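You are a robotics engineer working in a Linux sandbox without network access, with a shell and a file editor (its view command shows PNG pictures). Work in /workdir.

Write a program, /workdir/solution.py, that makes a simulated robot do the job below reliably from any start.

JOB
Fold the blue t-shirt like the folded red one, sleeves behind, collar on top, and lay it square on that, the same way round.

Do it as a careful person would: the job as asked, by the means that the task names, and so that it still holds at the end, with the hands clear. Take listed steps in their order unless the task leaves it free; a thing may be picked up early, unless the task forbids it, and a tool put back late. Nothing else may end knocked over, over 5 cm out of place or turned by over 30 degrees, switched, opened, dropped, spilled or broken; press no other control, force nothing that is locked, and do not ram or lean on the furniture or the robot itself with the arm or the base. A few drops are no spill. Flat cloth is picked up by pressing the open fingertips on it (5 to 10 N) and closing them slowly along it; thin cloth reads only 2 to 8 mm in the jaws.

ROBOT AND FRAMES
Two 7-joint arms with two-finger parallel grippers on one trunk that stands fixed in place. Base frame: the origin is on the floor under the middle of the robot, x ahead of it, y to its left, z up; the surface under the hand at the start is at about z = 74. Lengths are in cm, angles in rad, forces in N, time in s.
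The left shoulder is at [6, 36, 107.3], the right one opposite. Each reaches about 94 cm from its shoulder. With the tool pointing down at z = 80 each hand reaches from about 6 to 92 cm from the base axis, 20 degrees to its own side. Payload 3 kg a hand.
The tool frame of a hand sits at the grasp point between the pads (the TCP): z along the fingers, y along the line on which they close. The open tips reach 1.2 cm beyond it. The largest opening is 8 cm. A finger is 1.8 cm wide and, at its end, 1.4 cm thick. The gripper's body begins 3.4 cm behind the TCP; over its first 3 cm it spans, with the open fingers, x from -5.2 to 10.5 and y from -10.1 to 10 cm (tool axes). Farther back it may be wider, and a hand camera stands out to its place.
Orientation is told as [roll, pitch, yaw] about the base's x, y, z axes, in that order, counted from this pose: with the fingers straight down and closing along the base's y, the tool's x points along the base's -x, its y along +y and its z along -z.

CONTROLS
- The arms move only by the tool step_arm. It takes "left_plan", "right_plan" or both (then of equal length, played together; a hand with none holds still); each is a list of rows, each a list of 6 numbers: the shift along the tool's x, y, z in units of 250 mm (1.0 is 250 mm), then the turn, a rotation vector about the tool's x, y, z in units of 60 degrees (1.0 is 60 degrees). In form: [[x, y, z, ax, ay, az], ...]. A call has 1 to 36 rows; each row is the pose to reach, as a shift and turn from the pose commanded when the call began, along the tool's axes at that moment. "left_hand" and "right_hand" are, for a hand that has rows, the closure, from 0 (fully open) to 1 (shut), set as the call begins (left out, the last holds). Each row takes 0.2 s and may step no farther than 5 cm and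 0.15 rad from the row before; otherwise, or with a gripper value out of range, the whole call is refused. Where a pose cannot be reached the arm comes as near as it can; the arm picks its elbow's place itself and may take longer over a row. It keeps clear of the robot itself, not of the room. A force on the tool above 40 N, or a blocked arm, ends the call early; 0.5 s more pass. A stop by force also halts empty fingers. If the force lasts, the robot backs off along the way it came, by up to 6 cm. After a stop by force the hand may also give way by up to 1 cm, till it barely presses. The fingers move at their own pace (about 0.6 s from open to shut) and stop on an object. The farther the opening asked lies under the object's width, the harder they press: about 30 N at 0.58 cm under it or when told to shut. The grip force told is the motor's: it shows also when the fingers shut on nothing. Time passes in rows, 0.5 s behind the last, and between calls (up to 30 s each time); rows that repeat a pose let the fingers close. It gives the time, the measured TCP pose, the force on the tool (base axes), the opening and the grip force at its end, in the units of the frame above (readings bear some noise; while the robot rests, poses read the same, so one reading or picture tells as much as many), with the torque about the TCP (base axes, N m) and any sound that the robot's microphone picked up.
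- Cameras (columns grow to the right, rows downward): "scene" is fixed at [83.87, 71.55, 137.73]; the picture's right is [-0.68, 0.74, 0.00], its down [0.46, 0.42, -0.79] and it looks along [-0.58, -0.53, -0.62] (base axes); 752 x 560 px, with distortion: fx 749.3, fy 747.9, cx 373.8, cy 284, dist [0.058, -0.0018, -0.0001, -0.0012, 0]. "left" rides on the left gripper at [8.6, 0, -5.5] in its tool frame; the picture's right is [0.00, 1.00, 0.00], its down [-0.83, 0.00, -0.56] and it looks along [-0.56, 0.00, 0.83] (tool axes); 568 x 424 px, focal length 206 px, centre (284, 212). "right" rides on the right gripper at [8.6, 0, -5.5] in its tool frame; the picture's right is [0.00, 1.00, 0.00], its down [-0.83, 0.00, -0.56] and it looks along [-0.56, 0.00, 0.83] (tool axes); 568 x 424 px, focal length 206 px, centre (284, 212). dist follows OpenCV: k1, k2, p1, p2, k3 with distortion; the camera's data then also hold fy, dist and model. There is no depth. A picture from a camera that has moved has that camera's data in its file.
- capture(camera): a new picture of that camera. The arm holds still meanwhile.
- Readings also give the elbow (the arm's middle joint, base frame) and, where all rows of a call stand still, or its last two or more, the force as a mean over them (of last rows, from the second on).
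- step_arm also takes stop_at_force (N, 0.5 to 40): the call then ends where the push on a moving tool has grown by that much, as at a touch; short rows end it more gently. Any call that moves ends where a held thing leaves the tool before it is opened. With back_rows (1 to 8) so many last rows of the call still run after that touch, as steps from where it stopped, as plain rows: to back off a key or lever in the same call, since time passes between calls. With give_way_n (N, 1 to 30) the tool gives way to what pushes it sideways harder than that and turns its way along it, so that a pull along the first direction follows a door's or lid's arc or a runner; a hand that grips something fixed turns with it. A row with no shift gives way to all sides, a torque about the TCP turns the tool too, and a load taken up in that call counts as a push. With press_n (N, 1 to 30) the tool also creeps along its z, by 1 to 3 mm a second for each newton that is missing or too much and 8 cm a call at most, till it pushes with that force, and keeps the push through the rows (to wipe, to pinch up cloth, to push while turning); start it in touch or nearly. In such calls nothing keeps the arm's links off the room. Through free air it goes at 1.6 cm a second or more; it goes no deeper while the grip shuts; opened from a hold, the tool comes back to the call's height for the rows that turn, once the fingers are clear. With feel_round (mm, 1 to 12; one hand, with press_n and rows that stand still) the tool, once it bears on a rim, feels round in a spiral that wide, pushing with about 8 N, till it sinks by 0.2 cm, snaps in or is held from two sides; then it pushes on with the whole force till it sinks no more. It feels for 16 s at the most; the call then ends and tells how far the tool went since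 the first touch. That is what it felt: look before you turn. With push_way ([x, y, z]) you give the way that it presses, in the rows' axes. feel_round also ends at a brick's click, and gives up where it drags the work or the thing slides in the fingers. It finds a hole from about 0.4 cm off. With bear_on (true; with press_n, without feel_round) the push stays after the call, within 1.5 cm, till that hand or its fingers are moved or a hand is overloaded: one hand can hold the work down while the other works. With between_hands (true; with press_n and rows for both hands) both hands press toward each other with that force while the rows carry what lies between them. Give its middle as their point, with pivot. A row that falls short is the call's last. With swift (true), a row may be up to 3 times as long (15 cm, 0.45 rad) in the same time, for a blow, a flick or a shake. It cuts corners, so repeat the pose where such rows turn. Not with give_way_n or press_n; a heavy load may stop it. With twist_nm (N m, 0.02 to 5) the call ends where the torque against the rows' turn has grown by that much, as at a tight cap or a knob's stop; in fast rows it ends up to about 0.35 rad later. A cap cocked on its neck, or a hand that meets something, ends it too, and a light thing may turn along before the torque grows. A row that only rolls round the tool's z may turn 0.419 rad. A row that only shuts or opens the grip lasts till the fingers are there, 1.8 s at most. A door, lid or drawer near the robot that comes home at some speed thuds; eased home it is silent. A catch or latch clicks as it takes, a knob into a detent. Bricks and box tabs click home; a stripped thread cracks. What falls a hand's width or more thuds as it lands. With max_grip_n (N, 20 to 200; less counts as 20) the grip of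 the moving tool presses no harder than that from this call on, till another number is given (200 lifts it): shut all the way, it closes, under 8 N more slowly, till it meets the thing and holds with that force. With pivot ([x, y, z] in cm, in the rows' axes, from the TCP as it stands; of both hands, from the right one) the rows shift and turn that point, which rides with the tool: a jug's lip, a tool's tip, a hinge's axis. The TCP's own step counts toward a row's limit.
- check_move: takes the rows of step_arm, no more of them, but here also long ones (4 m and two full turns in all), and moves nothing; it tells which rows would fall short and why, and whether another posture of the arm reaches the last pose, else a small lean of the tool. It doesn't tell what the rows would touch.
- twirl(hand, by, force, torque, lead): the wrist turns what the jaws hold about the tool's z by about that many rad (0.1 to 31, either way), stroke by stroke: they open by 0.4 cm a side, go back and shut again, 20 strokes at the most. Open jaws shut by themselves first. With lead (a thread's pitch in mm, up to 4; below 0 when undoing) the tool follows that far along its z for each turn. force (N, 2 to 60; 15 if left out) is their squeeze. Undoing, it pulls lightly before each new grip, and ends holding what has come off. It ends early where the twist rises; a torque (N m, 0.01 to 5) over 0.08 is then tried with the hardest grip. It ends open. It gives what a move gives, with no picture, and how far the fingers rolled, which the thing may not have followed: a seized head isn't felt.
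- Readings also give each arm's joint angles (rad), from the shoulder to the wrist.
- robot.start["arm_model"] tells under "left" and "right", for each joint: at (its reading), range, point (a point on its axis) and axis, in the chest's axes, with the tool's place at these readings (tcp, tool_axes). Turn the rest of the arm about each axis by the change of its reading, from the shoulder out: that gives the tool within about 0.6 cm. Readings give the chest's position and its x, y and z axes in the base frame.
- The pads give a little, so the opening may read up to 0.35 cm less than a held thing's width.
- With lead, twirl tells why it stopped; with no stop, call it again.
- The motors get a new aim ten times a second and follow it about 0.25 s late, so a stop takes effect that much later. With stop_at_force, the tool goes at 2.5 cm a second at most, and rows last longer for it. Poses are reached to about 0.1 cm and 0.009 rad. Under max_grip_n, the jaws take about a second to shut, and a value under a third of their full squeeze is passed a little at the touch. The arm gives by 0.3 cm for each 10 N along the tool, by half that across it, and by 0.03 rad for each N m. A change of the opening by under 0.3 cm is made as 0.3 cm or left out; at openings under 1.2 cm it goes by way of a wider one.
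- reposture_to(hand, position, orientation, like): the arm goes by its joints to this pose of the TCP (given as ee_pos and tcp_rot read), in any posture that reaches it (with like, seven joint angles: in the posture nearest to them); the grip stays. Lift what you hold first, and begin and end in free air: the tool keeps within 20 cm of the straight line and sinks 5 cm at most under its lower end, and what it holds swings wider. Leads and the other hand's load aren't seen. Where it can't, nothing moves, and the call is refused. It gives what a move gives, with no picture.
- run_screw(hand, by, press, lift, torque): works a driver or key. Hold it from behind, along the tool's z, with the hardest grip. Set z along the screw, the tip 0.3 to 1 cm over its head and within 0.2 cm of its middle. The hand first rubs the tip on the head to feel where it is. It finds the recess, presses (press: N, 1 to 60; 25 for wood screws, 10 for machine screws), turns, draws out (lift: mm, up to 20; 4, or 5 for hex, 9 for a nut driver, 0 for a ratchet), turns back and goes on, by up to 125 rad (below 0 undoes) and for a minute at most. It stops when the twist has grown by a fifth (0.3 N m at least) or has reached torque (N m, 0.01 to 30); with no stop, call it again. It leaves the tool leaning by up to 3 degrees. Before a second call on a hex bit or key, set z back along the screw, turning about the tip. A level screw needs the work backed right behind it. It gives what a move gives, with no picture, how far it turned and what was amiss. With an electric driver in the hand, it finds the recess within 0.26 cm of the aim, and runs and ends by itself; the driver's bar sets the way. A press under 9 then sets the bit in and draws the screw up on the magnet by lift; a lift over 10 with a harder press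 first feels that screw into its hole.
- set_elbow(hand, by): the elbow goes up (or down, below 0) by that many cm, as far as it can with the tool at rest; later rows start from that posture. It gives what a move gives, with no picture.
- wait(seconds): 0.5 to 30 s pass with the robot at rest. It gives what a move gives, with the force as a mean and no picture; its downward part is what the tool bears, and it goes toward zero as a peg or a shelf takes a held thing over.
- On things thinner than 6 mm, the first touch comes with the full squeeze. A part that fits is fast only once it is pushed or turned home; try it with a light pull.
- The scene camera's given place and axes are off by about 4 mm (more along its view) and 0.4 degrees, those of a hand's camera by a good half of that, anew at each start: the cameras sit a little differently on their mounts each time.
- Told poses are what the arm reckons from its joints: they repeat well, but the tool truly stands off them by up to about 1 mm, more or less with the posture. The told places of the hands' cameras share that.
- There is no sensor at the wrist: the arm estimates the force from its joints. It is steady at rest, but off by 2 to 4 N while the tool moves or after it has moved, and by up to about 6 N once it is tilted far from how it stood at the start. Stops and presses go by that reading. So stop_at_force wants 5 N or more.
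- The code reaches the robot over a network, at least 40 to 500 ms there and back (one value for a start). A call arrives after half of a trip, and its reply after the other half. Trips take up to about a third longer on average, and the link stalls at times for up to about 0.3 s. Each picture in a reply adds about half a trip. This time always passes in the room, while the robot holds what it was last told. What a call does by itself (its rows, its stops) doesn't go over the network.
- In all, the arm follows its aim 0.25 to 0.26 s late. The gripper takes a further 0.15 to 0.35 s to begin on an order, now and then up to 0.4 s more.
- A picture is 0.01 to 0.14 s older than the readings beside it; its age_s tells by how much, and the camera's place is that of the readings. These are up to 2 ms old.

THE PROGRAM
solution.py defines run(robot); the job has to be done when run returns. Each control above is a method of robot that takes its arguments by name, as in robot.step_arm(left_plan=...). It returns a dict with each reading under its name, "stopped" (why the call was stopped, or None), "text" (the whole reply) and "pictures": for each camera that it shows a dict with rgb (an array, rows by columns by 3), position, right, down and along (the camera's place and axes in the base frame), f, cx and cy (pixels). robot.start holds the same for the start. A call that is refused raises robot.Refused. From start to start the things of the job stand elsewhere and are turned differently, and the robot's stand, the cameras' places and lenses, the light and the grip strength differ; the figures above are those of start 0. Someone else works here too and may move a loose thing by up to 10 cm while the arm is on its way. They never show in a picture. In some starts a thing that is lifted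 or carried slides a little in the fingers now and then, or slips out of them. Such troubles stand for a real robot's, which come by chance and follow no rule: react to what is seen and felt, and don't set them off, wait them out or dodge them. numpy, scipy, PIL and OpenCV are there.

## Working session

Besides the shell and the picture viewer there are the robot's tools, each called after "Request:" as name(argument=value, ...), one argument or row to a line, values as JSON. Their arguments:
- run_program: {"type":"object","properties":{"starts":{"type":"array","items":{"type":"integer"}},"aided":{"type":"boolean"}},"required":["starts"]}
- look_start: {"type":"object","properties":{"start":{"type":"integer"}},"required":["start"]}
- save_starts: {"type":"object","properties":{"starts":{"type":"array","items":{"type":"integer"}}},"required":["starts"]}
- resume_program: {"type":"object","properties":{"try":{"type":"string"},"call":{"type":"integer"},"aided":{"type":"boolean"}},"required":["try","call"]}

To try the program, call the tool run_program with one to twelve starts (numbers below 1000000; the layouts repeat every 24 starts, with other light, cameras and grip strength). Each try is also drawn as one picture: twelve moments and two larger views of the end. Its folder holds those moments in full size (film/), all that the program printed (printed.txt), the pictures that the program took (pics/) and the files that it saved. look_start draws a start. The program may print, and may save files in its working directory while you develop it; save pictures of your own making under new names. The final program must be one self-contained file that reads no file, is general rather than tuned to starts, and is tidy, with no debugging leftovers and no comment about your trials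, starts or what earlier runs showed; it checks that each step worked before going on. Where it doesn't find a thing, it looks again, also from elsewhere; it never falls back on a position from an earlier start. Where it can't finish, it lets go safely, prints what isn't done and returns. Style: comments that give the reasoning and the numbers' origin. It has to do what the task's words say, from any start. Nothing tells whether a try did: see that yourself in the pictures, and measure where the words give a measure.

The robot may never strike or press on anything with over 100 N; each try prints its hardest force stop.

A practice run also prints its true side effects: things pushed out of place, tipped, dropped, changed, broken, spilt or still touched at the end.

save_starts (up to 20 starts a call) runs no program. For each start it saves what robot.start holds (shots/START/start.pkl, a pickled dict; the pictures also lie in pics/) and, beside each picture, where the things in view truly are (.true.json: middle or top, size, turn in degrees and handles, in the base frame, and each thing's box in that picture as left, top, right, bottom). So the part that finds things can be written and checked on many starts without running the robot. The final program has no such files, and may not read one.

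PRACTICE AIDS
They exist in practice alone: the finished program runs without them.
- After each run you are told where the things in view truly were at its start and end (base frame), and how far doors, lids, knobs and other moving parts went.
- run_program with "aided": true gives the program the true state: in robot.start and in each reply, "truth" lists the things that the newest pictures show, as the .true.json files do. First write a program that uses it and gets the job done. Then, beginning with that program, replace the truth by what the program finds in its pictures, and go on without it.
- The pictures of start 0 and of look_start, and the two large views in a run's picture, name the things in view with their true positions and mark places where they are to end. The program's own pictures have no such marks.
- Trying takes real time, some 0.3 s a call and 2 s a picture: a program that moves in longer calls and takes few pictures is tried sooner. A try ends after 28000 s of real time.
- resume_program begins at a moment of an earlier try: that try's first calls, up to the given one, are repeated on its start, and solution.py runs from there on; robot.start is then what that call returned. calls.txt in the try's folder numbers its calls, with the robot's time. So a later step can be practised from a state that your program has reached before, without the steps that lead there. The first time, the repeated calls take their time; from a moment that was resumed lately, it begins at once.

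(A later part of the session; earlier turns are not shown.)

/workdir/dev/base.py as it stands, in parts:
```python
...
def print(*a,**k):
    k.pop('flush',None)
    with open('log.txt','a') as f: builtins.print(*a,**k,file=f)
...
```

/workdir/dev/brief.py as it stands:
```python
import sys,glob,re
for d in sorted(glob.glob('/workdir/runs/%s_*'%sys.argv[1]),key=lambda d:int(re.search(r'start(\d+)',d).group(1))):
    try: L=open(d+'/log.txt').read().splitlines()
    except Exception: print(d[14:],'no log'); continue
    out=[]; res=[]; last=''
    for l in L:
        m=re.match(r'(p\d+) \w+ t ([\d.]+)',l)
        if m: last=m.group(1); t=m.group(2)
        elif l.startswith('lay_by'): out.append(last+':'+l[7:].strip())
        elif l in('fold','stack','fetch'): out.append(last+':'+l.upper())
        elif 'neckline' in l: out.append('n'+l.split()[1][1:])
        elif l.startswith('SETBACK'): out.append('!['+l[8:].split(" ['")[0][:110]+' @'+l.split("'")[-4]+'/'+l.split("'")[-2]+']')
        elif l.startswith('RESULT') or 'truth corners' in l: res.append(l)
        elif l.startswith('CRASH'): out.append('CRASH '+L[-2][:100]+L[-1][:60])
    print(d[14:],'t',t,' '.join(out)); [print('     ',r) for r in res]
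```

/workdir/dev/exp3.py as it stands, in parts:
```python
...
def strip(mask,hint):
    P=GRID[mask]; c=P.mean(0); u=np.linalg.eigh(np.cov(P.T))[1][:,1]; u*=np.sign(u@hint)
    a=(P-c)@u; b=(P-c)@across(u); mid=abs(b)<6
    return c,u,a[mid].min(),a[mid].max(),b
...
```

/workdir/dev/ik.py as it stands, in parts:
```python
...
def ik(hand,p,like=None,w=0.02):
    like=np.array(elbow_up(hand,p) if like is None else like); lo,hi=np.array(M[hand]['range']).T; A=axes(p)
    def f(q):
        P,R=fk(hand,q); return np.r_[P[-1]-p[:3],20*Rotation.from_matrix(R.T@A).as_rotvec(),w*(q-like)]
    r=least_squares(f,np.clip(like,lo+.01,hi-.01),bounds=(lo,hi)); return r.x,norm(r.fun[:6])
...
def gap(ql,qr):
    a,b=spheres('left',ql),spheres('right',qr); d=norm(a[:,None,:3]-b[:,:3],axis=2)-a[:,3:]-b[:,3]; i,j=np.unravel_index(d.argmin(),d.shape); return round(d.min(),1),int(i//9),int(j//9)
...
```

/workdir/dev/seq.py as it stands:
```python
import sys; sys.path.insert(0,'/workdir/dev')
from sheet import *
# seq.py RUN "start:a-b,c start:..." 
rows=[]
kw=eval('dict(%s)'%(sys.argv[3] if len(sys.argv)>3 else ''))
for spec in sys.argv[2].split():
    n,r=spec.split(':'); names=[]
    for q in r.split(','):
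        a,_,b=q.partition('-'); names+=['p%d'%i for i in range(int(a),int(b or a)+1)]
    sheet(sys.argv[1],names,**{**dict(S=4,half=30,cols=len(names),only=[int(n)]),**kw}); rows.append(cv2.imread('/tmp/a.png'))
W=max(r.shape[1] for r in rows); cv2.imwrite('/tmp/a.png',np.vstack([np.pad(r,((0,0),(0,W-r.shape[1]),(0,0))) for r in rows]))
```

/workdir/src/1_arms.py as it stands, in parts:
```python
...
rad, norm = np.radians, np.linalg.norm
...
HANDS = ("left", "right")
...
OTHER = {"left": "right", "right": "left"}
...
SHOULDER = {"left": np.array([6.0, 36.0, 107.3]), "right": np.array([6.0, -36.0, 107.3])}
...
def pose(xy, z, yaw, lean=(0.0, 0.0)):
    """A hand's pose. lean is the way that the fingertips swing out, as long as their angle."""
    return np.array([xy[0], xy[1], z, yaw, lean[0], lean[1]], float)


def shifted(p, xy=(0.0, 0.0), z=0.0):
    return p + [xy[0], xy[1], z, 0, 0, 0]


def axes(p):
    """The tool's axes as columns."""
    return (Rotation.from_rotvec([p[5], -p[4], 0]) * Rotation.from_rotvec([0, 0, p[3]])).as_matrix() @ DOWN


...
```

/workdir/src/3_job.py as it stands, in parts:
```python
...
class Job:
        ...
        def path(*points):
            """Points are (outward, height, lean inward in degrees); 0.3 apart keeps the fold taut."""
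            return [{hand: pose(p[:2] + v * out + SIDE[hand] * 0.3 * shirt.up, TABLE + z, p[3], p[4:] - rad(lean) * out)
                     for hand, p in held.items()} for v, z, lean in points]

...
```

Request:
run_program(
  starts=[28,30,32,34,37,39,40,41,43,46,114,68],
  aided=true,
)

```text
start 28: the program ran to its end; ended at 338 s after 128 calls; force stops 0; side effects: none; picture: runs/055_start28/film.png
truly, at the start (base frame, cm): blue t-shirt middle [68.9, -3.3, 76.8], its own corners (two of the hem, then the upper outer ends) [[64.5, -6.0, 74.2], [67.0, -0.4, 74.2], [63.4, 2.0, 75.0], [69.8, -10.1, 74.1]], the middle of its top edge [75.0, -1.9, 75.5], 21% lying open; folded red t-shirt middle [60.8, -30.1, 77.1], turned -68.0 degrees; folded cream t-shirt middle [61.6, -29.3, 75.0], turned -71.0 degrees
truly, at the end (base frame, cm): blue t-shirt middle [59.4, -29.9, 79.5], its own corners (two of the hem, then the upper outer ends) [[63.7, -23.7, 79.0], [67.3, -28.5, 78.8], [62.0, -28.3, 79.1], [61.9, -25.8, 79.2]], the middle of its top edge [70.3, -26.5, 78.3], 28% lying open; folded red t-shirt middle [60.8, -30.1, 77.1], turned -68.0 degrees; folded cream t-shirt middle [61.6, -29.3, 75.0], turned -71.0 degrees
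Done: the blue shirt lies folded on the red one.

start 30: the program ran to its end; ended at 267 s after 114 calls; force stops 0; side effects: none; picture: runs/055_start30/film.png
truly, at the start (base frame, cm): blue t-shirt middle [60.2, 5.6, 76.8], its own corners (two of the hem, then the upper outer ends) [[56.9, 1.7, 74.2], [57.5, 7.8, 74.2], [53.3, 8.9, 75.0], [63.2, -0.6, 74.1]], the middle of its top edge [65.5, 8.9, 75.5], 20% lying open; folded red t-shirt middle [59.9, -25.6, 77.1], turned -91.0 degrees; folded cream t-shirt middle [60.9, -25.4, 75.0], turned -94.0 degrees
truly, at the end (base frame, cm): blue t-shirt middle [59.8, -25.5, 79.4], its own corners (two of the hem, then the upper outer ends) [[68.4, -21.8, 78.7], [68.5, -26.3, 79.6], [66.2, -23.3, 79.8], [64.8, -25.9, 80.6]], the middle of its top edge [69.7, -26.7, 78.3], 28% lying open; folded red t-shirt middle [59.9, -25.6, 77.1], turned -91.0 degrees; folded cream t-shirt middle [60.9, -25.4, 75.0], turned -94.0 degrees
Done: the blue shirt lies folded on the red one.

start 32: the program ran to its end; ended at 350 s after 159 calls; force stops 0; side effects: none; picture: runs/055_start32/film.png
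truly, at the start (base frame, cm): blue t-shirt middle [68.9, 18.2, 76.8], its own corners (two of the hem, then the upper outer ends) [[65.6, 14.3, 74.2], [66.2, 20.4, 74.2], [62.0, 21.5, 75.0], [72.0, 12.1, 74.1]], the middle of its top edge [74.2, 21.6, 75.5], 20% lying open; folded red t-shirt middle [63.1, -24.1, 77.1], turned -75.0 degrees; folded cream t-shirt middle [64.1, -22.9, 75.0], turned -77.0 degrees
truly, at the end (base frame, cm): blue t-shirt middle [72.3, 19.9, 74.8], its own corners (two of the hem, then the upper outer ends) [[54.3, 36.4, 74.2], [55.2, 7.1, 74.2], [80.2, -2.4, 75.7], [81.1, 35.0, 74.2]], the middle of its top edge [73.4, 22.2, 74.6], 64% lying open; folded red t-shirt middle [63.1, -24.1, 77.1], turned -75.0 degrees; folded cream t-shirt middle [64.1, -22.9, 75.0], turned -77.0 degrees
Setback: an arm fell short

start 34: the program ran to its end; ended at 281 s after 128 calls; force stops 0; side effects: none; picture: runs/055_start34/film.png
truly, at the start (base frame, cm): blue t-shirt middle [66.2, 1.9, 76.8], its own corners (two of the hem, then the upper outer ends) [[61.7, -0.5, 74.2], [64.5, 5.0, 74.2], [61.0, 7.5, 75.0], [66.7, -5.0, 74.1]], the middle of its top edge [72.4, 3.0, 75.5], 20% lying open; folded red t-shirt middle [53.5, -25.6, 77.1], turned -63.0 degrees; folded cream t-shirt middle [54.2, -25.1, 75.0], turned -65.0 degrees
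truly, at the end (base frame, cm): blue t-shirt middle [52.7, -25.3, 79.5], its own corners (two of the hem, then the upper outer ends) [[58.0, -17.7, 79.3], [61.4, -24.5, 79.0], [55.3, -22.6, 79.4], [57.8, -25.8, 79.9]], the middle of its top edge [62.9, -20.1, 78.3], 28% lying open; folded red t-shirt middle [53.5, -25.6, 77.1], turned -63.0 degrees; folded cream t-shirt middle [54.2, -25.1, 75.0], turned -65.0 degrees
Done: the blue shirt lies folded on the red one.

start 37: the program ran to its end; ended at 238 s after 114 calls; force stops 0; side effects: none; picture: runs/055_start37/film.png
truly, at the start (base frame, cm): blue t-shirt middle [68.0, 6.3, 76.8], its own corners (two of the hem, then the upper outer ends) [[64.7, 2.4, 74.2], [65.3, 8.5, 74.2], [61.1, 9.5, 75.0], [71.0, 0.1, 74.1]], the middle of its top edge [73.3, 9.6, 75.5], 20% lying open; folded red t-shirt middle [57.7, -33.5, 77.1], turned -59.0 degrees; folded cream t-shirt middle [58.3, -33.0, 75.0], turned -62.0 degrees
truly, at the end (base frame, cm): blue t-shirt middle [57.3, -34.0, 79.6], its own corners (two of the hem, then the upper outer ends) [[61.6, -24.8, 78.7], [62.8, -32.5, 79.7], [59.4, -29.2, 79.3], [63.8, -34.9, 80.0]], the middle of its top edge [67.3, -27.2, 78.2], 28% lying open; folded red t-shirt middle [57.7, -33.5, 77.1], turned -59.0 degrees; folded cream t-shirt middle [58.3, -33.0, 75.0], turned -62.0 degrees
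Done: the blue shirt lies folded on the red one.

start 39: the program ran to its end; ended at 383 s after 142 calls; force stops 0; side effects: none; picture: runs/055_start39/film.png
truly, at the start (base frame, cm): blue t-shirt middle [66.2, 9.2, 76.8], its own corners (two of the hem, then the upper outer ends) [[64.1, 4.5, 74.2], [63.0, 10.6, 74.2], [58.7, 10.4, 75.0], [70.9, 4.1, 74.1]], the middle of its top edge [70.4, 13.9, 75.5], 20% lying open; folded red t-shirt middle [55.9, -23.1, 77.1], turned -64.0 degrees; folded cream t-shirt middle [56.6, -22.6, 75.0], turned -66.0 degrees
truly, at the end (base frame, cm): blue t-shirt middle [55.6, -23.2, 79.6], its own corners (two of the hem, then the upper outer ends) [[63.4, -15.8, 78.4], [62.4, -21.1, 79.7], [60.1, -23.2, 79.4], [59.6, -22.1, 80.4]], the middle of its top edge [65.7, -18.0, 78.3], 27% lying open; folded red t-shirt middle [55.9, -23.1, 77.1], turned -64.0 degrees; folded cream t-shirt middle [56.6, -22.6, 75.0], turned -66.0 degrees
Done: the blue shirt lies folded on the red one.

start 40: the program ran to its end; ended at 328 s after 143 calls; force stops 0; side effects: none; picture: runs/055_start40/film.png
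truly, at the start (base frame, cm): blue t-shirt middle [56.6, 3.8, 76.8], its own corners (two of the hem, then the upper outer ends) [[52.4, 0.8, 74.2], [54.5, 6.6, 74.2], [50.7, 8.6, 75.0], [58.0, -3.0, 74.1]], the middle of its top edge [62.6, 5.7, 75.5], 20% lying open; folded red t-shirt middle [61.4, -25.4, 77.1], turned -91.0 degrees; folded cream t-shirt middle [62.4, -25.2, 75.0], turned -93.0 degrees
truly, at the end (base frame, cm): blue t-shirt middle [61.0, -24.7, 79.5], its own corners (two of the hem, then the upper outer ends) [[69.9, -22.0, 79.3], [67.5, -27.8, 78.9], [66.3, -23.8, 78.7], [68.1, -23.6, 80.2]], the middle of its top edge [72.7, -25.6, 78.3], 29% lying open; folded red t-shirt middle [61.4, -25.4, 77.1], turned -91.0 degrees; folded cream t-shirt middle [62.4, -25.2, 75.0], turned -93.0 degrees
Done: the blue shirt lies folded on the red one.

start 41: the program ran to its end; ended at 369 s after 147 calls; force stops 0; side effects: none; picture: runs/055_start41/film.png
truly, at the start (base frame, cm): blue t-shirt middle [56.9, -2.7, 76.8], its own corners (two of the hem, then the upper outer ends) [[53.5, -6.6, 74.2], [54.2, -0.5, 74.2], [50.0, 0.6, 75.0], [59.9, -9.0, 74.1]], the middle of its top edge [62.2, 0.5, 75.5], 20% lying open; folded red t-shirt middle [57.1, -27.9, 77.1], turned -90.0 degrees; folded cream t-shirt middle [58.1, -27.7, 75.0], turned -93.0 degrees
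truly, at the end (base frame, cm): blue t-shirt middle [62.6, 17.3, 75.0], its own corners (two of the hem, then the upper outer ends) [[55.5, 37.1, 74.5], [72.0, 33.9, 74.8], [74.7, 1.7, 75.9], [52.3, 18.9, 74.2]], the middle of its top edge [57.2, -0.1, 74.6], 69% lying open; folded cream t-shirt middle [58.1, -27.7, 75.0], turned -93.0 degrees; folded red t-shirt middle [57.1, -27.9, 77.1], turned -90.0 degrees
Setback: stopped in row 5 (left hand): the arm was blocked (arm near the other arm); the commanded pose is now the measured one
The shirt could not be set down gently: stopped in row 3 (left hand): the arm was blocked (arm near the other arm); the commanded pose is now the measured one

start 43: the program ran to its end; ended at 282 s after 114 calls; force stops 0; side effects: none; picture: runs/055_start43/film.png
truly, at the start (base frame, cm): blue t-shirt middle [60.0, -2.8, 76.8], its own corners (two of the hem, then the upper outer ends) [[56.2, -6.3, 74.2], [57.5, -0.3, 74.2], [53.5, 1.3, 75.0], [62.3, -9.3, 74.1]], the middle of its top edge [65.6, -0.1, 75.5], 20% lying open; folded red t-shirt middle [49.9, -36.1, 77.1], turned -79.0 degrees; folded cream t-shirt middle [51.0, -34.9, 75.0], turned -82.0 degrees
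truly, at the end (base frame, cm): blue t-shirt middle [49.3, -35.9, 79.4], its own corners (two of the hem, then the upper outer ends) [[54.0, -28.3, 78.8], [55.8, -36.7, 78.6], [56.7, -33.9, 79.1], [55.7, -32.3, 79.2]], the middle of its top edge [61.2, -34.6, 78.3], 31% lying open; folded red t-shirt middle [49.9, -36.1, 77.1], turned -79.0 degrees; folded cream t-shirt middle [51.0, -34.9, 75.0], turned -82.0 degrees
Done: the blue shirt lies folded on the red one.

start 46: the program ran to its end; ended at 309 s after 143 calls; force stops 0; side effects: none; picture: runs/055_start46/film.png
truly, at the start (base frame, cm): blue t-shirt middle [61.9, -2.4, 76.8], its own corners (two of the hem, then the upper outer ends) [[57.4, -5.0, 74.2], [60.1, 0.6, 74.2], [56.5, 3.0, 75.0], [62.7, -9.3, 74.1]], the middle of its top edge [68.0, -1.1, 75.5], 20% lying open; folded red t-shirt middle [50.1, -32.8, 77.1], turned -89.0 degrees; folded cream t-shirt middle [51.1, -32.4, 75.0], turned -91.0 degrees
truly, at the end (base frame, cm): blue t-shirt middle [49.6, -33.4, 79.4], its own corners (two of the hem, then the upper outer ends) [[57.2, -30.4, 78.9], [55.8, -37.0, 78.7], [57.0, -31.6, 78.3], [56.1, -37.0, 79.3]], the middle of its top edge [61.8, -34.0, 78.2], 30% lying open; folded red t-shirt middle [50.1, -32.8, 77.1], turned -89.0 degrees; folded cream t-shirt middle [51.1, -32.4, 75.0], turned -91.0 degrees
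Done: the blue shirt lies folded on the red one.

start 114: the program ran to its end; ended at 289 s after 114 calls; force stops 0; side effects: none; picture: runs/055_start114/film.png
truly, at the start (base frame, cm): blue t-shirt middle [68.0, 3.1, 76.8], its own corners (two of the hem, then the upper outer ends) [[63.2, 1.2, 74.2], [66.6, 6.4, 74.2], [63.4, 9.3, 75.0], [67.8, -3.7, 74.1]], the middle of its top edge [74.2, 3.7, 75.5], 20% lying open; folded red t-shirt middle [71.6, -36.1, 77.1], turned -103.0 degrees; folded cream t-shirt middle [72.6, -36.1, 75.0], turned -106.0 degrees
truly, at the end (base frame, cm): blue t-shirt middle [69.9, -35.8, 79.7], its own corners (two of the hem, then the upper outer ends) [[80.4, -35.1, 79.0], [74.9, -39.9, 78.4], [76.6, -35.0, 78.9], [75.5, -38.3, 80.7]], the middle of its top edge [82.0, -38.3, 79.2], 27% lying open; folded red t-shirt middle [71.6, -36.1, 77.1], turned -103.0 degrees; folded cream t-shirt middle [72.6, -36.1, 75.0], turned -106.0 degrees
Done: the blue shirt lies folded on the red one.

start 68: the program ran to its end; ended at 270 s after 114 calls; force stops 0; side effects: none; picture: runs/055_start68/film.png
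truly, at the start (base frame, cm): blue t-shirt middle [67.3, 4.5, 76.8], its own corners (two of the hem, then the upper outer ends) [[62.7, 2.3, 74.2], [65.7, 7.6, 74.2], [62.3, 10.3, 75.0], [67.5, -2.4, 74.1]], the middle of its top edge [73.5, 5.4, 75.6], 20% lying open; folded red t-shirt middle [74.9, -25.9, 77.1], turned -94.0 degrees; folded cream t-shirt middle [75.9, -26.0, 75.0], turned -96.0 degrees
truly, at the end (base frame, cm): blue t-shirt middle [74.5, -26.2, 79.4], its own corners (two of the hem, then the upper outer ends) [[84.4, -21.4, 78.8], [80.5, -28.6, 78.5], [81.8, -24.8, 79.2], [79.6, -30.0, 80.3]], the middle of its top edge [86.1, -27.1, 78.3], 29% lying open; folded red t-shirt middle [74.9, -25.9, 77.1], turned -94.0 degrees
Done: the blue shirt lies folded on the red one.
```

```bash
cd /workdir; python3 dev/brief.py 055 | cut -c1-300 | sed 's/truth corners.*top/top/'
```

```text
055_start28 t 319.9 p4:ends p6:corners p7:hem n.084 p9:FOLD p11:STACK n.100 n.105
      RESULT [] u -12.4 11.28 v -9.12 10.24 w [18.2, 19.2, 19.2] fill 0.91 red 0.0
        top 82.4
      RESULT [] u -12.35 11.28 v -9.31 10.28 w [18.4, 19.5, 19.2] fill 0.91 red 0.0
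        top 81.7
055_start30 t 251.8 p4:ends p6:hem n.070 p8:FOLD p10:STACK n.091 n.100
      RESULT [] u -11.27 11.48 v -10.0 10.0 w [17.5, 19.0, 19.8] fill 0.88 red 0.0
        top 82.4
      RESULT [] u -11.27 11.73 v -10.0 10.25 w [17.8, 19.5, 20.0] fill 0.87 red 0.0
        top 81.6
055_start32 t 324.7 p4:ends p6:hem n.067 p8:FOLD ![an arm fell short @fold_under/go] p9:corners p11:ends p13:corners p14:hem n.018 p16:hem p16:ends p18:corners CRASH RuntimeError: time limit
055_start34 t 265.8 p4:ends p6:corners p7:hem n.083 p9:FOLD p11:STACK n.099 n.105
      RESULT [] u -11.52 11.84 v -9.0 10.9 w [17.4, 18.6, 19.6] fill 0.88 red 0.0
        top 82.1
      RESULT [] u -11.52 11.95 v -9.22 10.9 w [17.8, 19.0, 19.8] fill 0.89 red 0.0
        top 81.5
055_start37 t 223.4 p4:ends p6:hem n.069 p8:FOLD p10:STACK n.097 n.110
      RESULT [] u -11.96 11.76 v -9.3 9.84 w [17.1, 18.4, 19.1] fill 0.9 red 0.0
        top 82.4
      RESULT [] u -11.88 12.02 v -9.38 9.86 w [17.1, 18.6, 19.2] fill 0.9 red 0.0
        top 81.7
055_start39 t 364.7 p4:ends p6:corners p7:corners p8:hem n.063 p10:FOLD p12:STACK n.108 n.100
      RESULT [] u -10.85 11.4 v -8.89 9.56 w [16.9, 17.7, 18.3] fill 0.89 red 0.0
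        top 82.7
      RESULT [] u -10.85 11.51 v -9.11 9.56 w [17.0, 18.0, 18.6] fill 0.9 red 0.0
        top 82.1
055_start40 t 314.9 p4:ends p6:corners p7:corners p8:hem n.076 p10:FOLD p12:STACK n.092 n.096
      RESULT [] u -11.52 11.73 v -9.5 10.75 w [18.5, 20.0, 20.0] fill 0.92 red 0.0
        top 82.1
      RESULT [] u -11.52 11.98 v -9.5 11.0 w [18.5, 20.2, 20.2] fill 0.91 red 0.0
        top 81.7
055_start41 t 337.0 p4:ends p6:corners p7:corners p7:hem ![stopped in row 5 (left hand): the arm was blocked (arm near the other arm); the commanded pose is now the meas @hang/go] ![stopped in row 3 (left hand): the arm was blocked (arm near the other arm); the commanded pose is now the meas @set_do
055_start43 t 264.7 p4:ends p6:hem n.078 p8:FOLD p10:STACK n.067 n.084
      RESULT [] u -12.62 12.39 v -10.09 11.04 w [19.3, 20.6, 21.1] fill 0.91 red 0.0
        top 81.9
      RESULT [] u -12.62 12.44 v -10.2 10.98 w [19.3, 20.7, 21.2] fill 0.9 red 0.0
        top 81.5
055_start46 t 294.8 p4:ends p6:corners p7:corners p8:hem n.097 p10:FOLD p12:STACK n.101 n.095
      RESULT [] u -12.27 12.32 v -11.34 9.07 w [17.5, 19.1, 20.1] fill 0.86 red 0.0
        top 81.6
      RESULT [] u -12.27 12.32 v -11.09 9.08 w [17.8, 19.1, 20.1] fill 0.87 red 0.0
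        top 81.4
055_start68 t 253.8 p4:ends p6:hem n.064 p8:FOLD p10:STACK n.088 n.088
      RESULT [] u -11.21 12.09 v -10.7 9.36 w [17.9, 18.6, 19.6] fill 0.89 red 0.0
        top 81.8
      RESULT [] u -11.19 11.9 v -10.74 9.35 w [18.0, 18.8, 19.8] fill 0.9 red 0.0
        top 81.3
055_start114 t 272.1 p4:ends p6:hem n.091 p8:FOLD p10:STACK n.086 n.104
      RESULT [] u -12.56 11.18 v -8.93 9.08 w [17.4, 17.5, 17.5] fill 0.9 red 0.0
        top 83.1
      RESULT [] u -12.51 11.23 v -9.09 9.27 w [17.6, 17.7, 17.6] fill 0.9 red 0.0
        top 82.5
```

```bash
cd /workdir && python3 -c "
import cv2,glob,numpy as np
ims=[]
for n in (28,30,37,39,114,46):
  for w in ('w0','w1'):
    f='runs/055_start%d/%s.png'%(n,w)
    im=cv2.imread(f)[30:250,140:440][::-1,::-1]; im=cv2.resize(im,None,fx=1.4,fy=1.4,interpolation=cv2.INTER_CUBIC); cv2.putText(im,f'{n} {w}',(5,20),0,.7,(0,0,0),2); ims.append(im)
cv2.imwrite('/tmp/m.png',np.vstack([np.hstack(ims[i:i+4]) for i in range(0,12,4)]))
"; grep -h pat runs/055_start{28,30,114}/log.txt; cut -c1-250 runs/055_start32/log.txt | sed -n 4,75p
```

```text
  pat -6 [55.0, -32.28, 80.24]
  pat -1 [59.61, -30.36, 80.3]
  pat 4 [64.19, -28.54, 80.41]
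  pat -6 [54.63, -25.52, 80.22]
  pat -1 [59.49, -25.48, 80.25]
  pat 4 [64.53, -25.53, 80.39]
  pat -6 [66.05, -34.88, 80.37]
  pat -1 [70.81, -36.07, 80.52]
  pat 4 [75.67, -37.09, 80.5]
p3 left t 17.1 top 81.1 own [[65.6, 14.3, 74.2], [66.2, 20.4, 74.2], [62.0, 21.5, 75.0], [72.0, 12.1, 74.1]] neck [74.2, 21.6, 75.5]
   fit [65.3, 33.5] 59.61 area 288.31 stray 1.0 hem/col/sides/sh [0.0, 0.0, 0.0, 0.0, 0.0, 0.9]
p4 left t 18.6 top 81.1 own [[65.6, 14.3, 74.2], [66.2, 20.4, 74.2], [62.0, 21.5, 75.0], [72.0, 12.1, 74.1]] neck [74.2, 21.6, 75.5]
lay_by_ends
   pinch L[72.6, 8.9, 76.0] y22 l[0, 0] w0.46 R[42.0, -36.0, 106.0] y0 l[0, 0] w8.00
trail_line
p5 right t 39.8 top 85.7 own [[53.8, 8.8, 74.2], [69.3, 7.7, 74.2], [75.1, 4.9, 74.8], [37.3, 17.9, 80.1]] neck [49.7, 4.3, 74.5]
   pinch L[39.0, 19.2, 84.8] y2 l[-7, 4] w0.44 R[72.4, 5.8, 75.8] y62 l[2, 4] w0.66
   hang 41.33
p6 left t 71.0 top 78.2 own [[55.9, 36.1, 75.2], [55.4, 5.7, 74.5], [84.0, -2.9, 74.9], [77.3, 38.6, 75.1]] neck [71.9, 18.7, 74.6]
   fit [97.9, 20.3] -1.0 area 943.06 stray 2.62 hem/col/sides/sh [1.0, 0.0, 0.8, 0.9, 0.0, 0.0]
   hem [56.0, 35.4] [55.8, 5.8] [1.0, -0.0]
lay_by_hem
   pinch L[58.1, 33.4, 75.5] y-135 l[0, 0] w0.28 R[57.8, 7.8, 75.5] y134 l[0, 0] w0.32
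   hang 28.36
p7 left t 106.2 top 76.9 own [[48.4, 31.9, 74.4], [48.5, 1.9, 74.8], [80.2, 1.6, 74.1], [81.4, 36.6, 74.2]] neck [89.9, 15.7, 74.2]
   fit [90.5, 15.8] -0.78 area 1383.06 stray 0.0 hem/col/sides/sh [0.9, 0.8, 1.0, 1.0, 0.8, 0.7]
p8 left t 108.1 top 76.9 own [[48.4, 31.9, 74.4], [48.5, 1.9, 74.8], [80.2, 1.6, 74.1], [81.4, 36.6, 74.2]] neck [89.9, 15.7, 74.2]
   neckline 0.067
fold
   pinch L[83.7, 9.0, 75.7] y0 l[17, 0] w0.38 R[52.2, 9.5, 75.7] y0 l[19, 0] w0.32
SETBACK an arm fell short ['fold', '_fold_under', 'fold_under', 'go']
   at L[83.7, 6.4, 76.8] y0 l[17, 14] w3.78 R[51.8, 4.9, 77.6] y0 l[19, 14] w3.80 elbow [35.11, 22.91, 100.3] F [0.2, -0.1, -1.0] [0.2, 1.4, -0.9]
set_down
p9 left t 140.5 top 76.9 own [[48.3, 31.7, 74.5], [50.1, 13.3, 74.1], [81.2, 19.8, 74.1], [81.4, 36.6, 74.2]] neck [89.7, 16.0, 74.9]
   fit [90.3, 15.5] -1.21 area 1061.81 stray 0.0 hem/col/sides/sh [0.8, 1.0, 1.0, 0.0, 0.6, 0.2]
lay_by_corners
p10 left t 141.9 top 76.9 own [[48.3, 31.7, 74.5], [50.1, 13.3, 74.1], [81.2, 19.8, 74.1], [81.4, 36.6, 74.2]] neck [89.7, 16.0, 74.9]
p11 left t 142.9 top 76.9 own [[48.3, 31.7, 74.5], [50.1, 13.3, 74.1], [81.2, 19.8, 74.1], [81.4, 36.6, 74.2]] neck [89.7, 16.0, 74.9]
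lay_by_ends
   pinch L[49.4, 7.8, 75.7] y-51 l[0, 0] w0.38 R[42.0, -36.0, 106.0] y0 l[0, 0] w5.00
trail_line
p12 right t 165.8 top 85.5 own [[45.5, 20.0, 74.2], [38.9, 15.1, 81.4], [61.1, 0.0, 74.5], [69.7, -4.0, 74.8]] neck [69.5, 1.5, 74.6]
   pinch L[39.0, 19.3, 84.9] y3 l[-7, 4] w0.36 R[67.9, -2.9, 75.5] y63 l[0, 0] w0.55
   hang 42.6
p13 left t 197.7 top 77.9 own [[67.5, 27.1, 74.7], [81.4, 36.1, 77.4], [52.3, 28.1, 74.1], [82.2, -3.2, 74.6]] neck [62.7, 4.9, 74.2]
   fit [61.5, 4.5] -132.29 area 878.31 stray 0.0 hem/col/sides/sh [0.0, 1.0, 0.0, 0.1, 0.8, 1.0]
lay_by_corners
   pinch L[54.6, 26.8, 75.5] y64 l[0, 0] w0.36 R[82.1, -0.8, 76.0] y40 l[22, 9] w0.37
   hang 41.54
p14 left t 232.9 top 77.3 own [[55.2, 6.2, 74.6], [51.7, 32.1, 75.0], [80.9, 38.7, 76.0], [79.1, -3.6, 76.1]] neck [72.6, 15.6, 74.6]
   fit [94.3, 16.7] -0.33 area 975.56 stray 0.0 hem/col/sides/sh [0.6, 0.0, 1.0, 0.8, 0.0, 0.0]
   hem [51.9, 31.8] [55.2, 2.8] [1.0, 0.1]
lay_by_hem
   pinch L[54.2, 30.0, 75.5] y-128 l[0, 0] w0.31 R[57.0, 5.0, 75.6] y141 l[0, 0] w0.35
   hang 27.74
p15 left t 270.1 top 76.7 own [[46.8, 4.1, 74.6], [47.1, 31.1, 75.0], [79.4, 32.0, 74.1], [78.8, 0.4, 75.6]] neck [87.8, 12.7, 74.2]
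   fit [89.0, 13.2] -2.85 area 1323.06 stray 0.0 hem/col/sides/sh [0.9, 0.7, 1.0, 0.8, 0.7, 0.7]
p16 left t 272.4 top 76.7 own [[46.8, 4.1, 74.6], [47.1, 31.1, 75.0], [79.4, 32.0, 74.1], [78.8, 0.4, 75.6]] neck [87.8, 12.7, 74.2]
   neckline 0.018
lay_by_hem
lay_by_ends
   pinch L[80.2, -3.0, 75.9] y-2 l[22, -1] w0.38 R[42.0, -36.1, 106.0] y0 l[0, 0] w4.02
trail_line
p17 right t 293.5 top 85.4 own [[57.8, -0.6, 75.3], [62.7, 5.6, 74.3], [69.6, 4.7, 76.7], [39.0, 17.0, 81.4]] neck [49.4, 13.9, 76.4]
   pinch L[39.0, 19.3, 84.7] y3 l[-7, 4] w0.37 R[65.2, 1.0, 75.5] y62 l[0, 0] w0.72
   hang 37.1
p18 left t 324.7 top 78.7 own [[63.6, 7.4, 74.3], [80.7, 2.1, 75.6], [52.9, 10.5, 74.6], [80.6, 32.4, 75.6]] neck [66.2, 33.0, 74.3]
   fit [65.1, 32.6] 126.21 area 765.5 stray 0.0 hem/col/sides/sh [0.0, 1.0, 0.2, 0.0, 1.0, 0.3]
lay_by_corners
   pinch L[79.8, 34.3, 76.2] y-28 l[0, 0] w0.46 R[55.7, 11.1, 75.4] y110 l[1, 0] w0.30
   hang 38.83
CRASH .stack(job.fold(job.spread()))
                       ~~~~~~~~~~^^
  File "solution.py", line 912, in spread
    mask = self.find_shirt(self.near)
  File "solution.py", line 628, in find_shirt
    return self.search("blue", blue_mask, z, [("left" if near[1] > -8 else "right", near, distance)])
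           ~~~~~~~~~~~^^^^^^^^^^^^^^^^^^^^^^^^^^^^^^^^^^^^^^^^^^^^^^^^^^^^^^^^^^^^^^^^^^^^^^^^^^^^^^^
  File "solution.py", line 611, in search
    picture = self.look(hand, centre, distance)
  File "solution.py", line 1082, in _look
```

View /tmp/m.png

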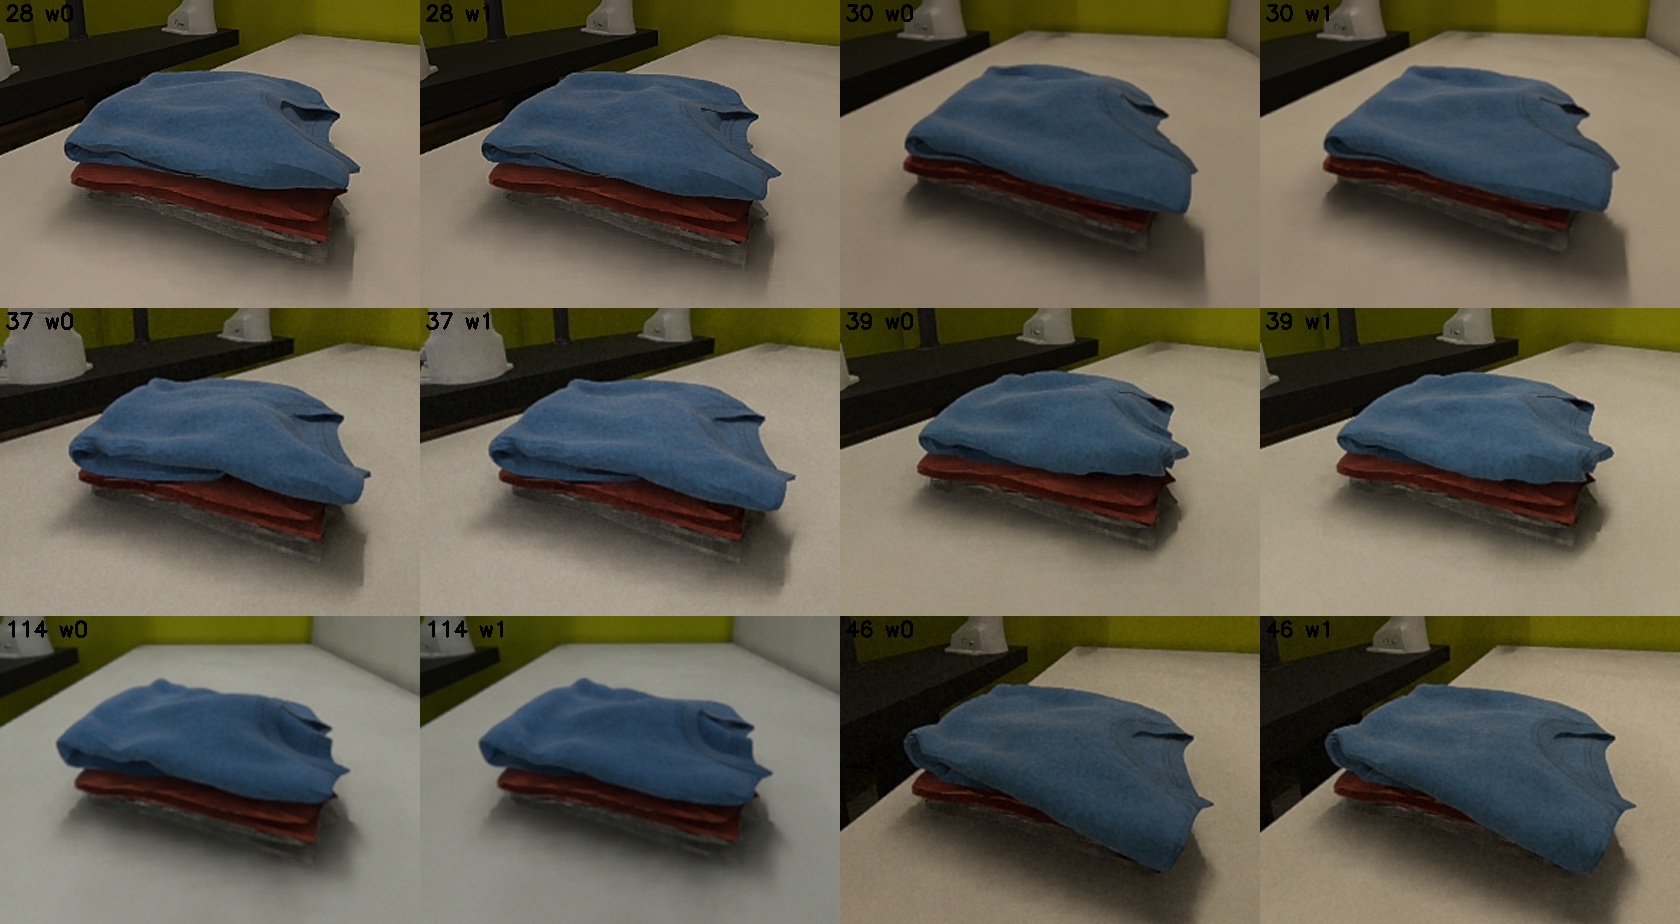

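```bash
cd /workdir && head -3 runs/055_start32/log.txt | cut -c1-200; cut -c1-290 runs/055_start41/log.txt | sed -n '3,62p' | grep -v "^  File\|^    "; python3 dev/seq.py 055 "41:6-8,9,11,13,15" "S=4,half=34"
```

```text
p1 left t 5.4 top 81.1 own [[65.6, 14.3, 74.2], [66.2, 20.4, 74.2], [62.0, 21.5, 75.0], [72.0, 12.1, 74.1]] neck [74.2, 21.6, 75.5]
p2 right t 11.1 top 81.1 own [[65.6, 14.3, 74.2], [66.2, 20.4, 74.2], [62.0, 21.5, 75.0], [72.0, 12.1, 74.1]] neck [74.2, 21.6, 75.5]
   survey 44.75 68.5 [63.0, -24.0] 15.95 22.82 18.91 hem [47.8, 17.0]
   survey 29.5 53.75 [57.2, -27.6] 0.0 22.2 18.65 hem [44.5, 16.2]
p3 left t 17.6 top 81.1 own [[53.5, -6.6, 74.2], [54.2, -0.5, 74.2], [50.0, 0.6, 75.0], [59.9, -9.0, 74.1]] neck [62.2, 0.5, 75.5]
   fit [53.1, 13.0] 59.14 area 278.94 stray 1.0 hem/col/sides/sh [0.0, 0.0, 0.0, 0.0, 0.0, 0.9]
p4 left t 19.3 top 81.1 own [[53.5, -6.6, 74.2], [54.2, -0.5, 74.2], [50.0, 0.6, 75.0], [59.9, -9.0, 74.1]] neck [62.2, 0.5, 75.5]
lay_by_ends
   pinch L[61.0, -11.4, 76.0] y26 l[0, 0] w0.58 R[42.0, -36.0, 106.1] y0 l[0, 0] w8.00
trail_line
p5 right t 42.3 top 85.9 own [[48.4, 4.1, 74.1], [66.3, 2.1, 74.2], [71.0, 3.7, 74.7], [37.4, 15.0, 81.8]] neck [50.4, 5.2, 76.9]
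   pinch L[37.4, 16.5, 84.6] y-2 l[-7, 4] w0.55 R[62.7, -0.7, 75.8] y58 l[0, 0] w0.38
   hang 35.14
p6 left t 78.8 top 78.6 own [[57.6, 17.9, 74.2], [73.6, 3.6, 74.2], [77.5, -5.0, 74.2], [74.7, 32.5, 75.7]] neck [70.7, 13.6, 76.4]
   fit [98.0, 31.2] 35.8 area 592.31 stray 2.38 hem/col/sides/sh [0.6, 0.0, 1.0, 0.0, 0.0, 0.0]
lay_by_corners
   pinch L[76.0, 33.7, 76.0] y-16 l[0, 0] w0.55 R[58.4, 19.0, 75.6] y71 l[0, 0] w0.41
   hang 26.25
p7 left t 116.1 top 77.8 own [[77.3, 3.7, 74.8], [52.5, 2.0, 74.2], [51.1, 23.8, 74.1], [77.2, 27.4, 74.1]] neck [59.3, 33.7, 74.2]
   fit [92.8, 16.8] -2.37 area 955.38 stray 47.81 hem/col/sides/sh [0.5, 0.0, 1.0, 1.0, 0.0, 0.0]
   hem [49.6, 2.7] [79.6, 4.1] [-0.0, 1.0]
lay_by_corners
lay_by_hem
   pinch L[77.7, 6.1, 75.6] y-132 l[10, 10] w0.35 R[51.5, 4.9, 75.5] y-42 l[0, 0] w0.32
SETBACK stopped in row 5 (left hand): the arm was blocked (arm near the other arm); the commanded pose is now the measured one ['lay_by_hem', 'lay_toward', 'hang', 'go']
   at L[76.8, 6.8, 88.7] y-129 l[9, 10] w0.32 R[51.6, 5.0, 88.7] y-39 l[0, 0] w0.32 elbow [37.92, 34.8, 113.99] F [-0.5, 0.2, 0.9] [-1.8, 3.1, 2.1]
set_down
SETBACK stopped in row 3 (left hand): the arm was blocked (arm near the other arm); the commanded pose is now the measured one ['run', 'run', 'set_down', 'go']
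   at L[76.7, 6.6, 92.4] y-129 l[10, 9] w0.32 R[51.6, 4.8, 92.3] y-39 l[0, 0] w0.32 elbow [37.61, 35.09, 115.6] F [-1.5, -0.1, 2.2] [-0.1, 0.2, 1.2]
p8 left t 152.6 top 77.8 own [[81.7, 0.9, 75.8], [63.9, -3.6, 74.2], [52.2, 21.1, 74.1], [78.1, 22.6, 74.1]] neck [60.7, 32.9, 74.2]
   fit [73.8, 26.1] 45.07 area 930.81 stray 36.94 hem/col/sides/sh [0.0, 0.2, 0.0, 0.2, 0.6, 1.0]
lay_by_corners
   pinch L[48.9, 25.6, 75.5] y70 l[0, 0] w0.35 R[81.2, 3.2, 75.8] y217 l[21, 16] w0.29
   hang 45.5
p9 left t 193.0 top 77.9 own [[75.8, -7.1, 76.4], [57.4, 9.2, 74.7], [70.7, 39.2, 74.1], [53.1, 12.4, 74.7]] neck [66.6, 34.7, 74.2]
   fit [89.4, 37.7] 50.49 area 705.31 stray 10.0 hem/col/sides/sh [0.8, 0.0, 0.6, 0.0, 0.0, 0.0]
   hem [53.5, 11.8] [77.4, -8.1] [0.7, 0.8]
lay_by_hem
   pinch L[56.3, 11.9, 75.7] y-85 l[0, 0] w0.35 R[77.3, -5.4, 75.7] y184 l[0, 0] w0.29
   hang 30.39
p10 left t 235.8 top 77.6 own [[43.3, 2.7, 75.2], [45.5, 27.9, 75.3], [81.3, 32.0, 74.6], [45.6, 32.4, 75.2]] neck [69.9, 34.4, 74.2]
   fit [70.2, 34.5] 70.96 area 706.38 stray 29.62 hem/col/sides/sh [0.0, 1.0, 0.3, 0.0, 1.0, 0.0]
p11 left t 238.1 top 77.6 own [[43.3, 2.7, 75.2], [45.5, 27.9, 75.3], [81.3, 32.0, 74.6], [45.6, 32.4, 75.2]] neck [69.9, 34.4, 74.2]
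p12 left t 239.7 top 77.6 own [[43.3, 2.7, 75.2], [45.5, 27.9, 75.3], [81.3, 32.0, 74.6], [45.6, 32.4, 75.2]] neck [69.9, 34.4, 74.2]
p13 left t 241.4 top 77.6 own [[43.3, 2.7, 75.2], [45.5, 27.9, 75.3], [81.3, 32.0, 74.6], [45.6, 32.4, 75.2]] neck [69.9, 34.4, 74.2]
lay_by_ends
   pinch L[46.5, 5.2, 75.8] y-29 l[0, 0] w0.38 R[42.0, -36.0, 106.0] y0 l[0, 0] w3.97
trail_line
p14 right t 266.7 top 84.9 own [[35.3, 14.5, 83.4], [46.4, 8.2, 74.2], [68.4, -2.7, 75.0], [62.6, 1.8, 78.6]] neck [66.5, -2.0, 74.6]
   pinch L[37.3, 16.4, 84.9] y-2 l[-7, 4] w0.35 R[69.3, -0.9, 75.9] y58 l[0, 0] w0.32
   hang 40.2
p15 left t 302.0 top 78.1 own [[74.2, 36.4, 75.5], [56.8, 24.1, 74.5], [75.5, -5.9, 75.0], [55.2, 16.1, 74.9]] neck [70.7, -4.9, 74.2]
   fit [87.7, -6.3] -55.78 area 685.56 stray 0.0 hem/col/sides/sh [0.8, 0.0, 0.2, 0.7, 0.0, 0.0]
lay_by_corners
   pinch L[75.8, 34.9, 75.7] y-15 l[0, 0] w0.35 R[58.2, 16.6, 75.6] y79 l[1, 0] w0.26
   hang 33.95
p16 left t 337.0 top 77.6 own [[76.9, 32.5, 76.0], [57.0, 38.8, 74.8], [40.6, 12.1, 74.7], [76.5, -2.4, 76.5]] neck [56.0, 0.7, 74.2]
   fit [56.3, 38.9] 97.84 area 1098.0 stray 31.25 hem/col/sides/sh [0.3, 0.3, 0.0, 0.4, 0.0, 0.9]
   hem [79.8, 32.4] [56.5, 38.5] [-0.3, -1.0]
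lay_by_hem
lay_by_corners
lay_by_hem
lay_by_hem
```

View /tmp/a.png

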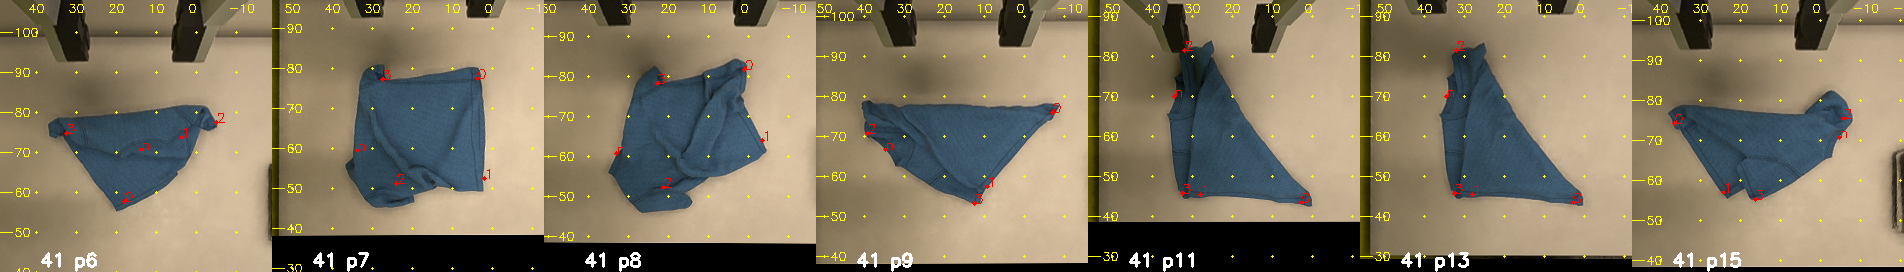

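```bash
cd /workdir && cat > /tmp/t.py <<'E'
import sys,glob,pickle,re; sys.path.insert(0,'/workdir/dev')
from ik import *
def flange(p): return p[:3]-20.7*axes(p)[:,2]
def fgap(hand,p,q):
    a=SHOULDER[OTHER[hand]][:2]; b=flange(q)[:2]; c=flange(p)[:2]
    t=np.clip((c-a)@(b-a)/norm(b-a)**2,0,1); return norm(c-a-t*(b-a))
rows=[]
for f in sorted(glob.glob('runs/0[45]*/log.txt')):
    L=open(f).read().splitlines()
    for i,l in enumerate(L):
        m=re.match(r'   pinch L(\[.*?\]) y(-?\d+) l(\[.*?\]) w\S+ R(\[.*?\]) y(-?\d+) l(\[.*?\])',l)
        if not m: continue
        g=[eval(x) for x in m.groups()]
        if g[0][2]>78 or g[3][2]>78 or L[i-1].strip() in ('stack',) : continue
        P={'left':pose(g[0],g[0][2],rad(g[1]),rad(g[2])),'right':pose(g[3],g[3][2],rad(g[4]),rad(g[5]))}
        gp=min(fgap(h,P[h],P[OTHER[h]]) for h in HANDS)
        if not L[i-1].startswith('lay_by') and not L[i-1]=='fold': continue
        rows.append((round(gp,1),f[5:17],L[i-1],g[0][:2],g[3][:2],L[i+1][:70] if 'SETB' in L[i+1] else '',P))
rows.sort(key=lambda r:r[0]); print(len(rows))
for r in [r for r in rows if r[2]!='fold'][:14]+[r for r in rows if r[2]=='fold'][:5]:
    P=r[-1]; print(*r[:-1],[gap(*[ik(h,shifted(P[h],z=z))[0] for h in HANDS])[0] for z in (0,6,12)])
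E
python3 /tmp/t.py
```

```text
256
2.4 053_start25/ lay_by_corners [78.6, 29.8] [47.0, 30.9]  [np.float64(-2.6), np.float64(-4.2), np.float64(-6.1)]
2.8 055_start39/ lay_by_corners [77.7, 30.0] [45.0, 29.9]  [np.float64(-1.8), np.float64(-3.5), np.float64(-5.4)]
4.2 055_start40/ lay_by_corners [79.1, 27.7] [47.6, 27.0]  [np.float64(-3.0), np.float64(-4.3), np.float64(-5.6)]
4.9 050_start23/ lay_by_corners [82.4, 29.6] [51.2, 30.3]  [np.float64(-3.1), np.float64(-3.9), np.float64(-4.7)]
5.0 050_start7/l lay_by_hem [75.7, 35.2] [46.7, 31.6] SETBACK stopped in row 1 (left hand): the arm was blocked (forearm on  [np.float64(-1.0), np.float64(-2.2), np.float64(-3.4)]
6.1 050_start3/l lay_by_corners [76.9, 27.9] [47.5, 25.1]  [np.float64(-1.7), np.float64(-2.7), np.float64(-3.7)]
7.8 055_start41/ lay_by_hem [77.7, 6.1] [51.5, 4.9] SETBACK stopped in row 5 (left hand): the arm was blocked (arm near th [np.float64(-2.6), np.float64(-2.6), np.float64(-2.6)]
8.2 055_start46/ lay_by_corners [77.6, 29.5] [48.1, 23.9]  [np.float64(-0.4), np.float64(-1.2), np.float64(-1.9)]
9.2 050_start18/ lay_by_corners [80.7, 29.2] [50.2, 22.8]  [np.float64(-0.3), np.float64(-0.8), np.float64(-1.2)]
10.1 048_start2/l lay_by_corners [70.4, 40.0] [40.6, 28.0]  [np.float64(4.3), np.float64(3.1), np.float64(1.8)]
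10.9 048_start1/l lay_by_hem [77.0, 4.6] [51.0, 1.4]  [np.float64(0.5), np.float64(0.5), np.float64(0.5)]
11.6 041_start20/ lay_by_hem [76.8, 4.4] [50.9, 1.9]  [np.float64(1.2), np.float64(1.1), np.float64(1.1)]
13.1 041_start21/ lay_by_corners [75.3, 38.6] [55.5, 28.7]  [np.float64(4.1), np.float64(3.9), np.float64(3.6)]
13.1 048_start3/l lay_by_hem [76.7, 5.0] [50.7, 1.1]  [np.float64(2.5), np.float64(2.6), np.float64(2.6)]
7.9 050_start24/ fold [69.4, 20.6] [37.9, 21.1]  [np.float64(6.5), np.float64(4.9), np.float64(3.0)]
8.5 050_start0/l fold [69.3, 20.5] [37.7, 20.4]  [np.float64(6.9), np.float64(5.3), np.float64(3.4)]
8.8 041_start2/l fold [74.4, 14.4] [44.6, 15.9]  [np.float64(3.6), np.float64(2.3), np.float64(0.9)]
8.8 041_start23/ fold [82.6, 9.9] [52.7, 11.5]  [np.float64(-1.1), np.float64(-1.3), np.float64(-1.4)]
8.8 050_start2/l fold [73.7, 13.8] [42.3, 15.8]  [np.float64(4.2), np.float64(2.8), np.float64(1.4)]
```

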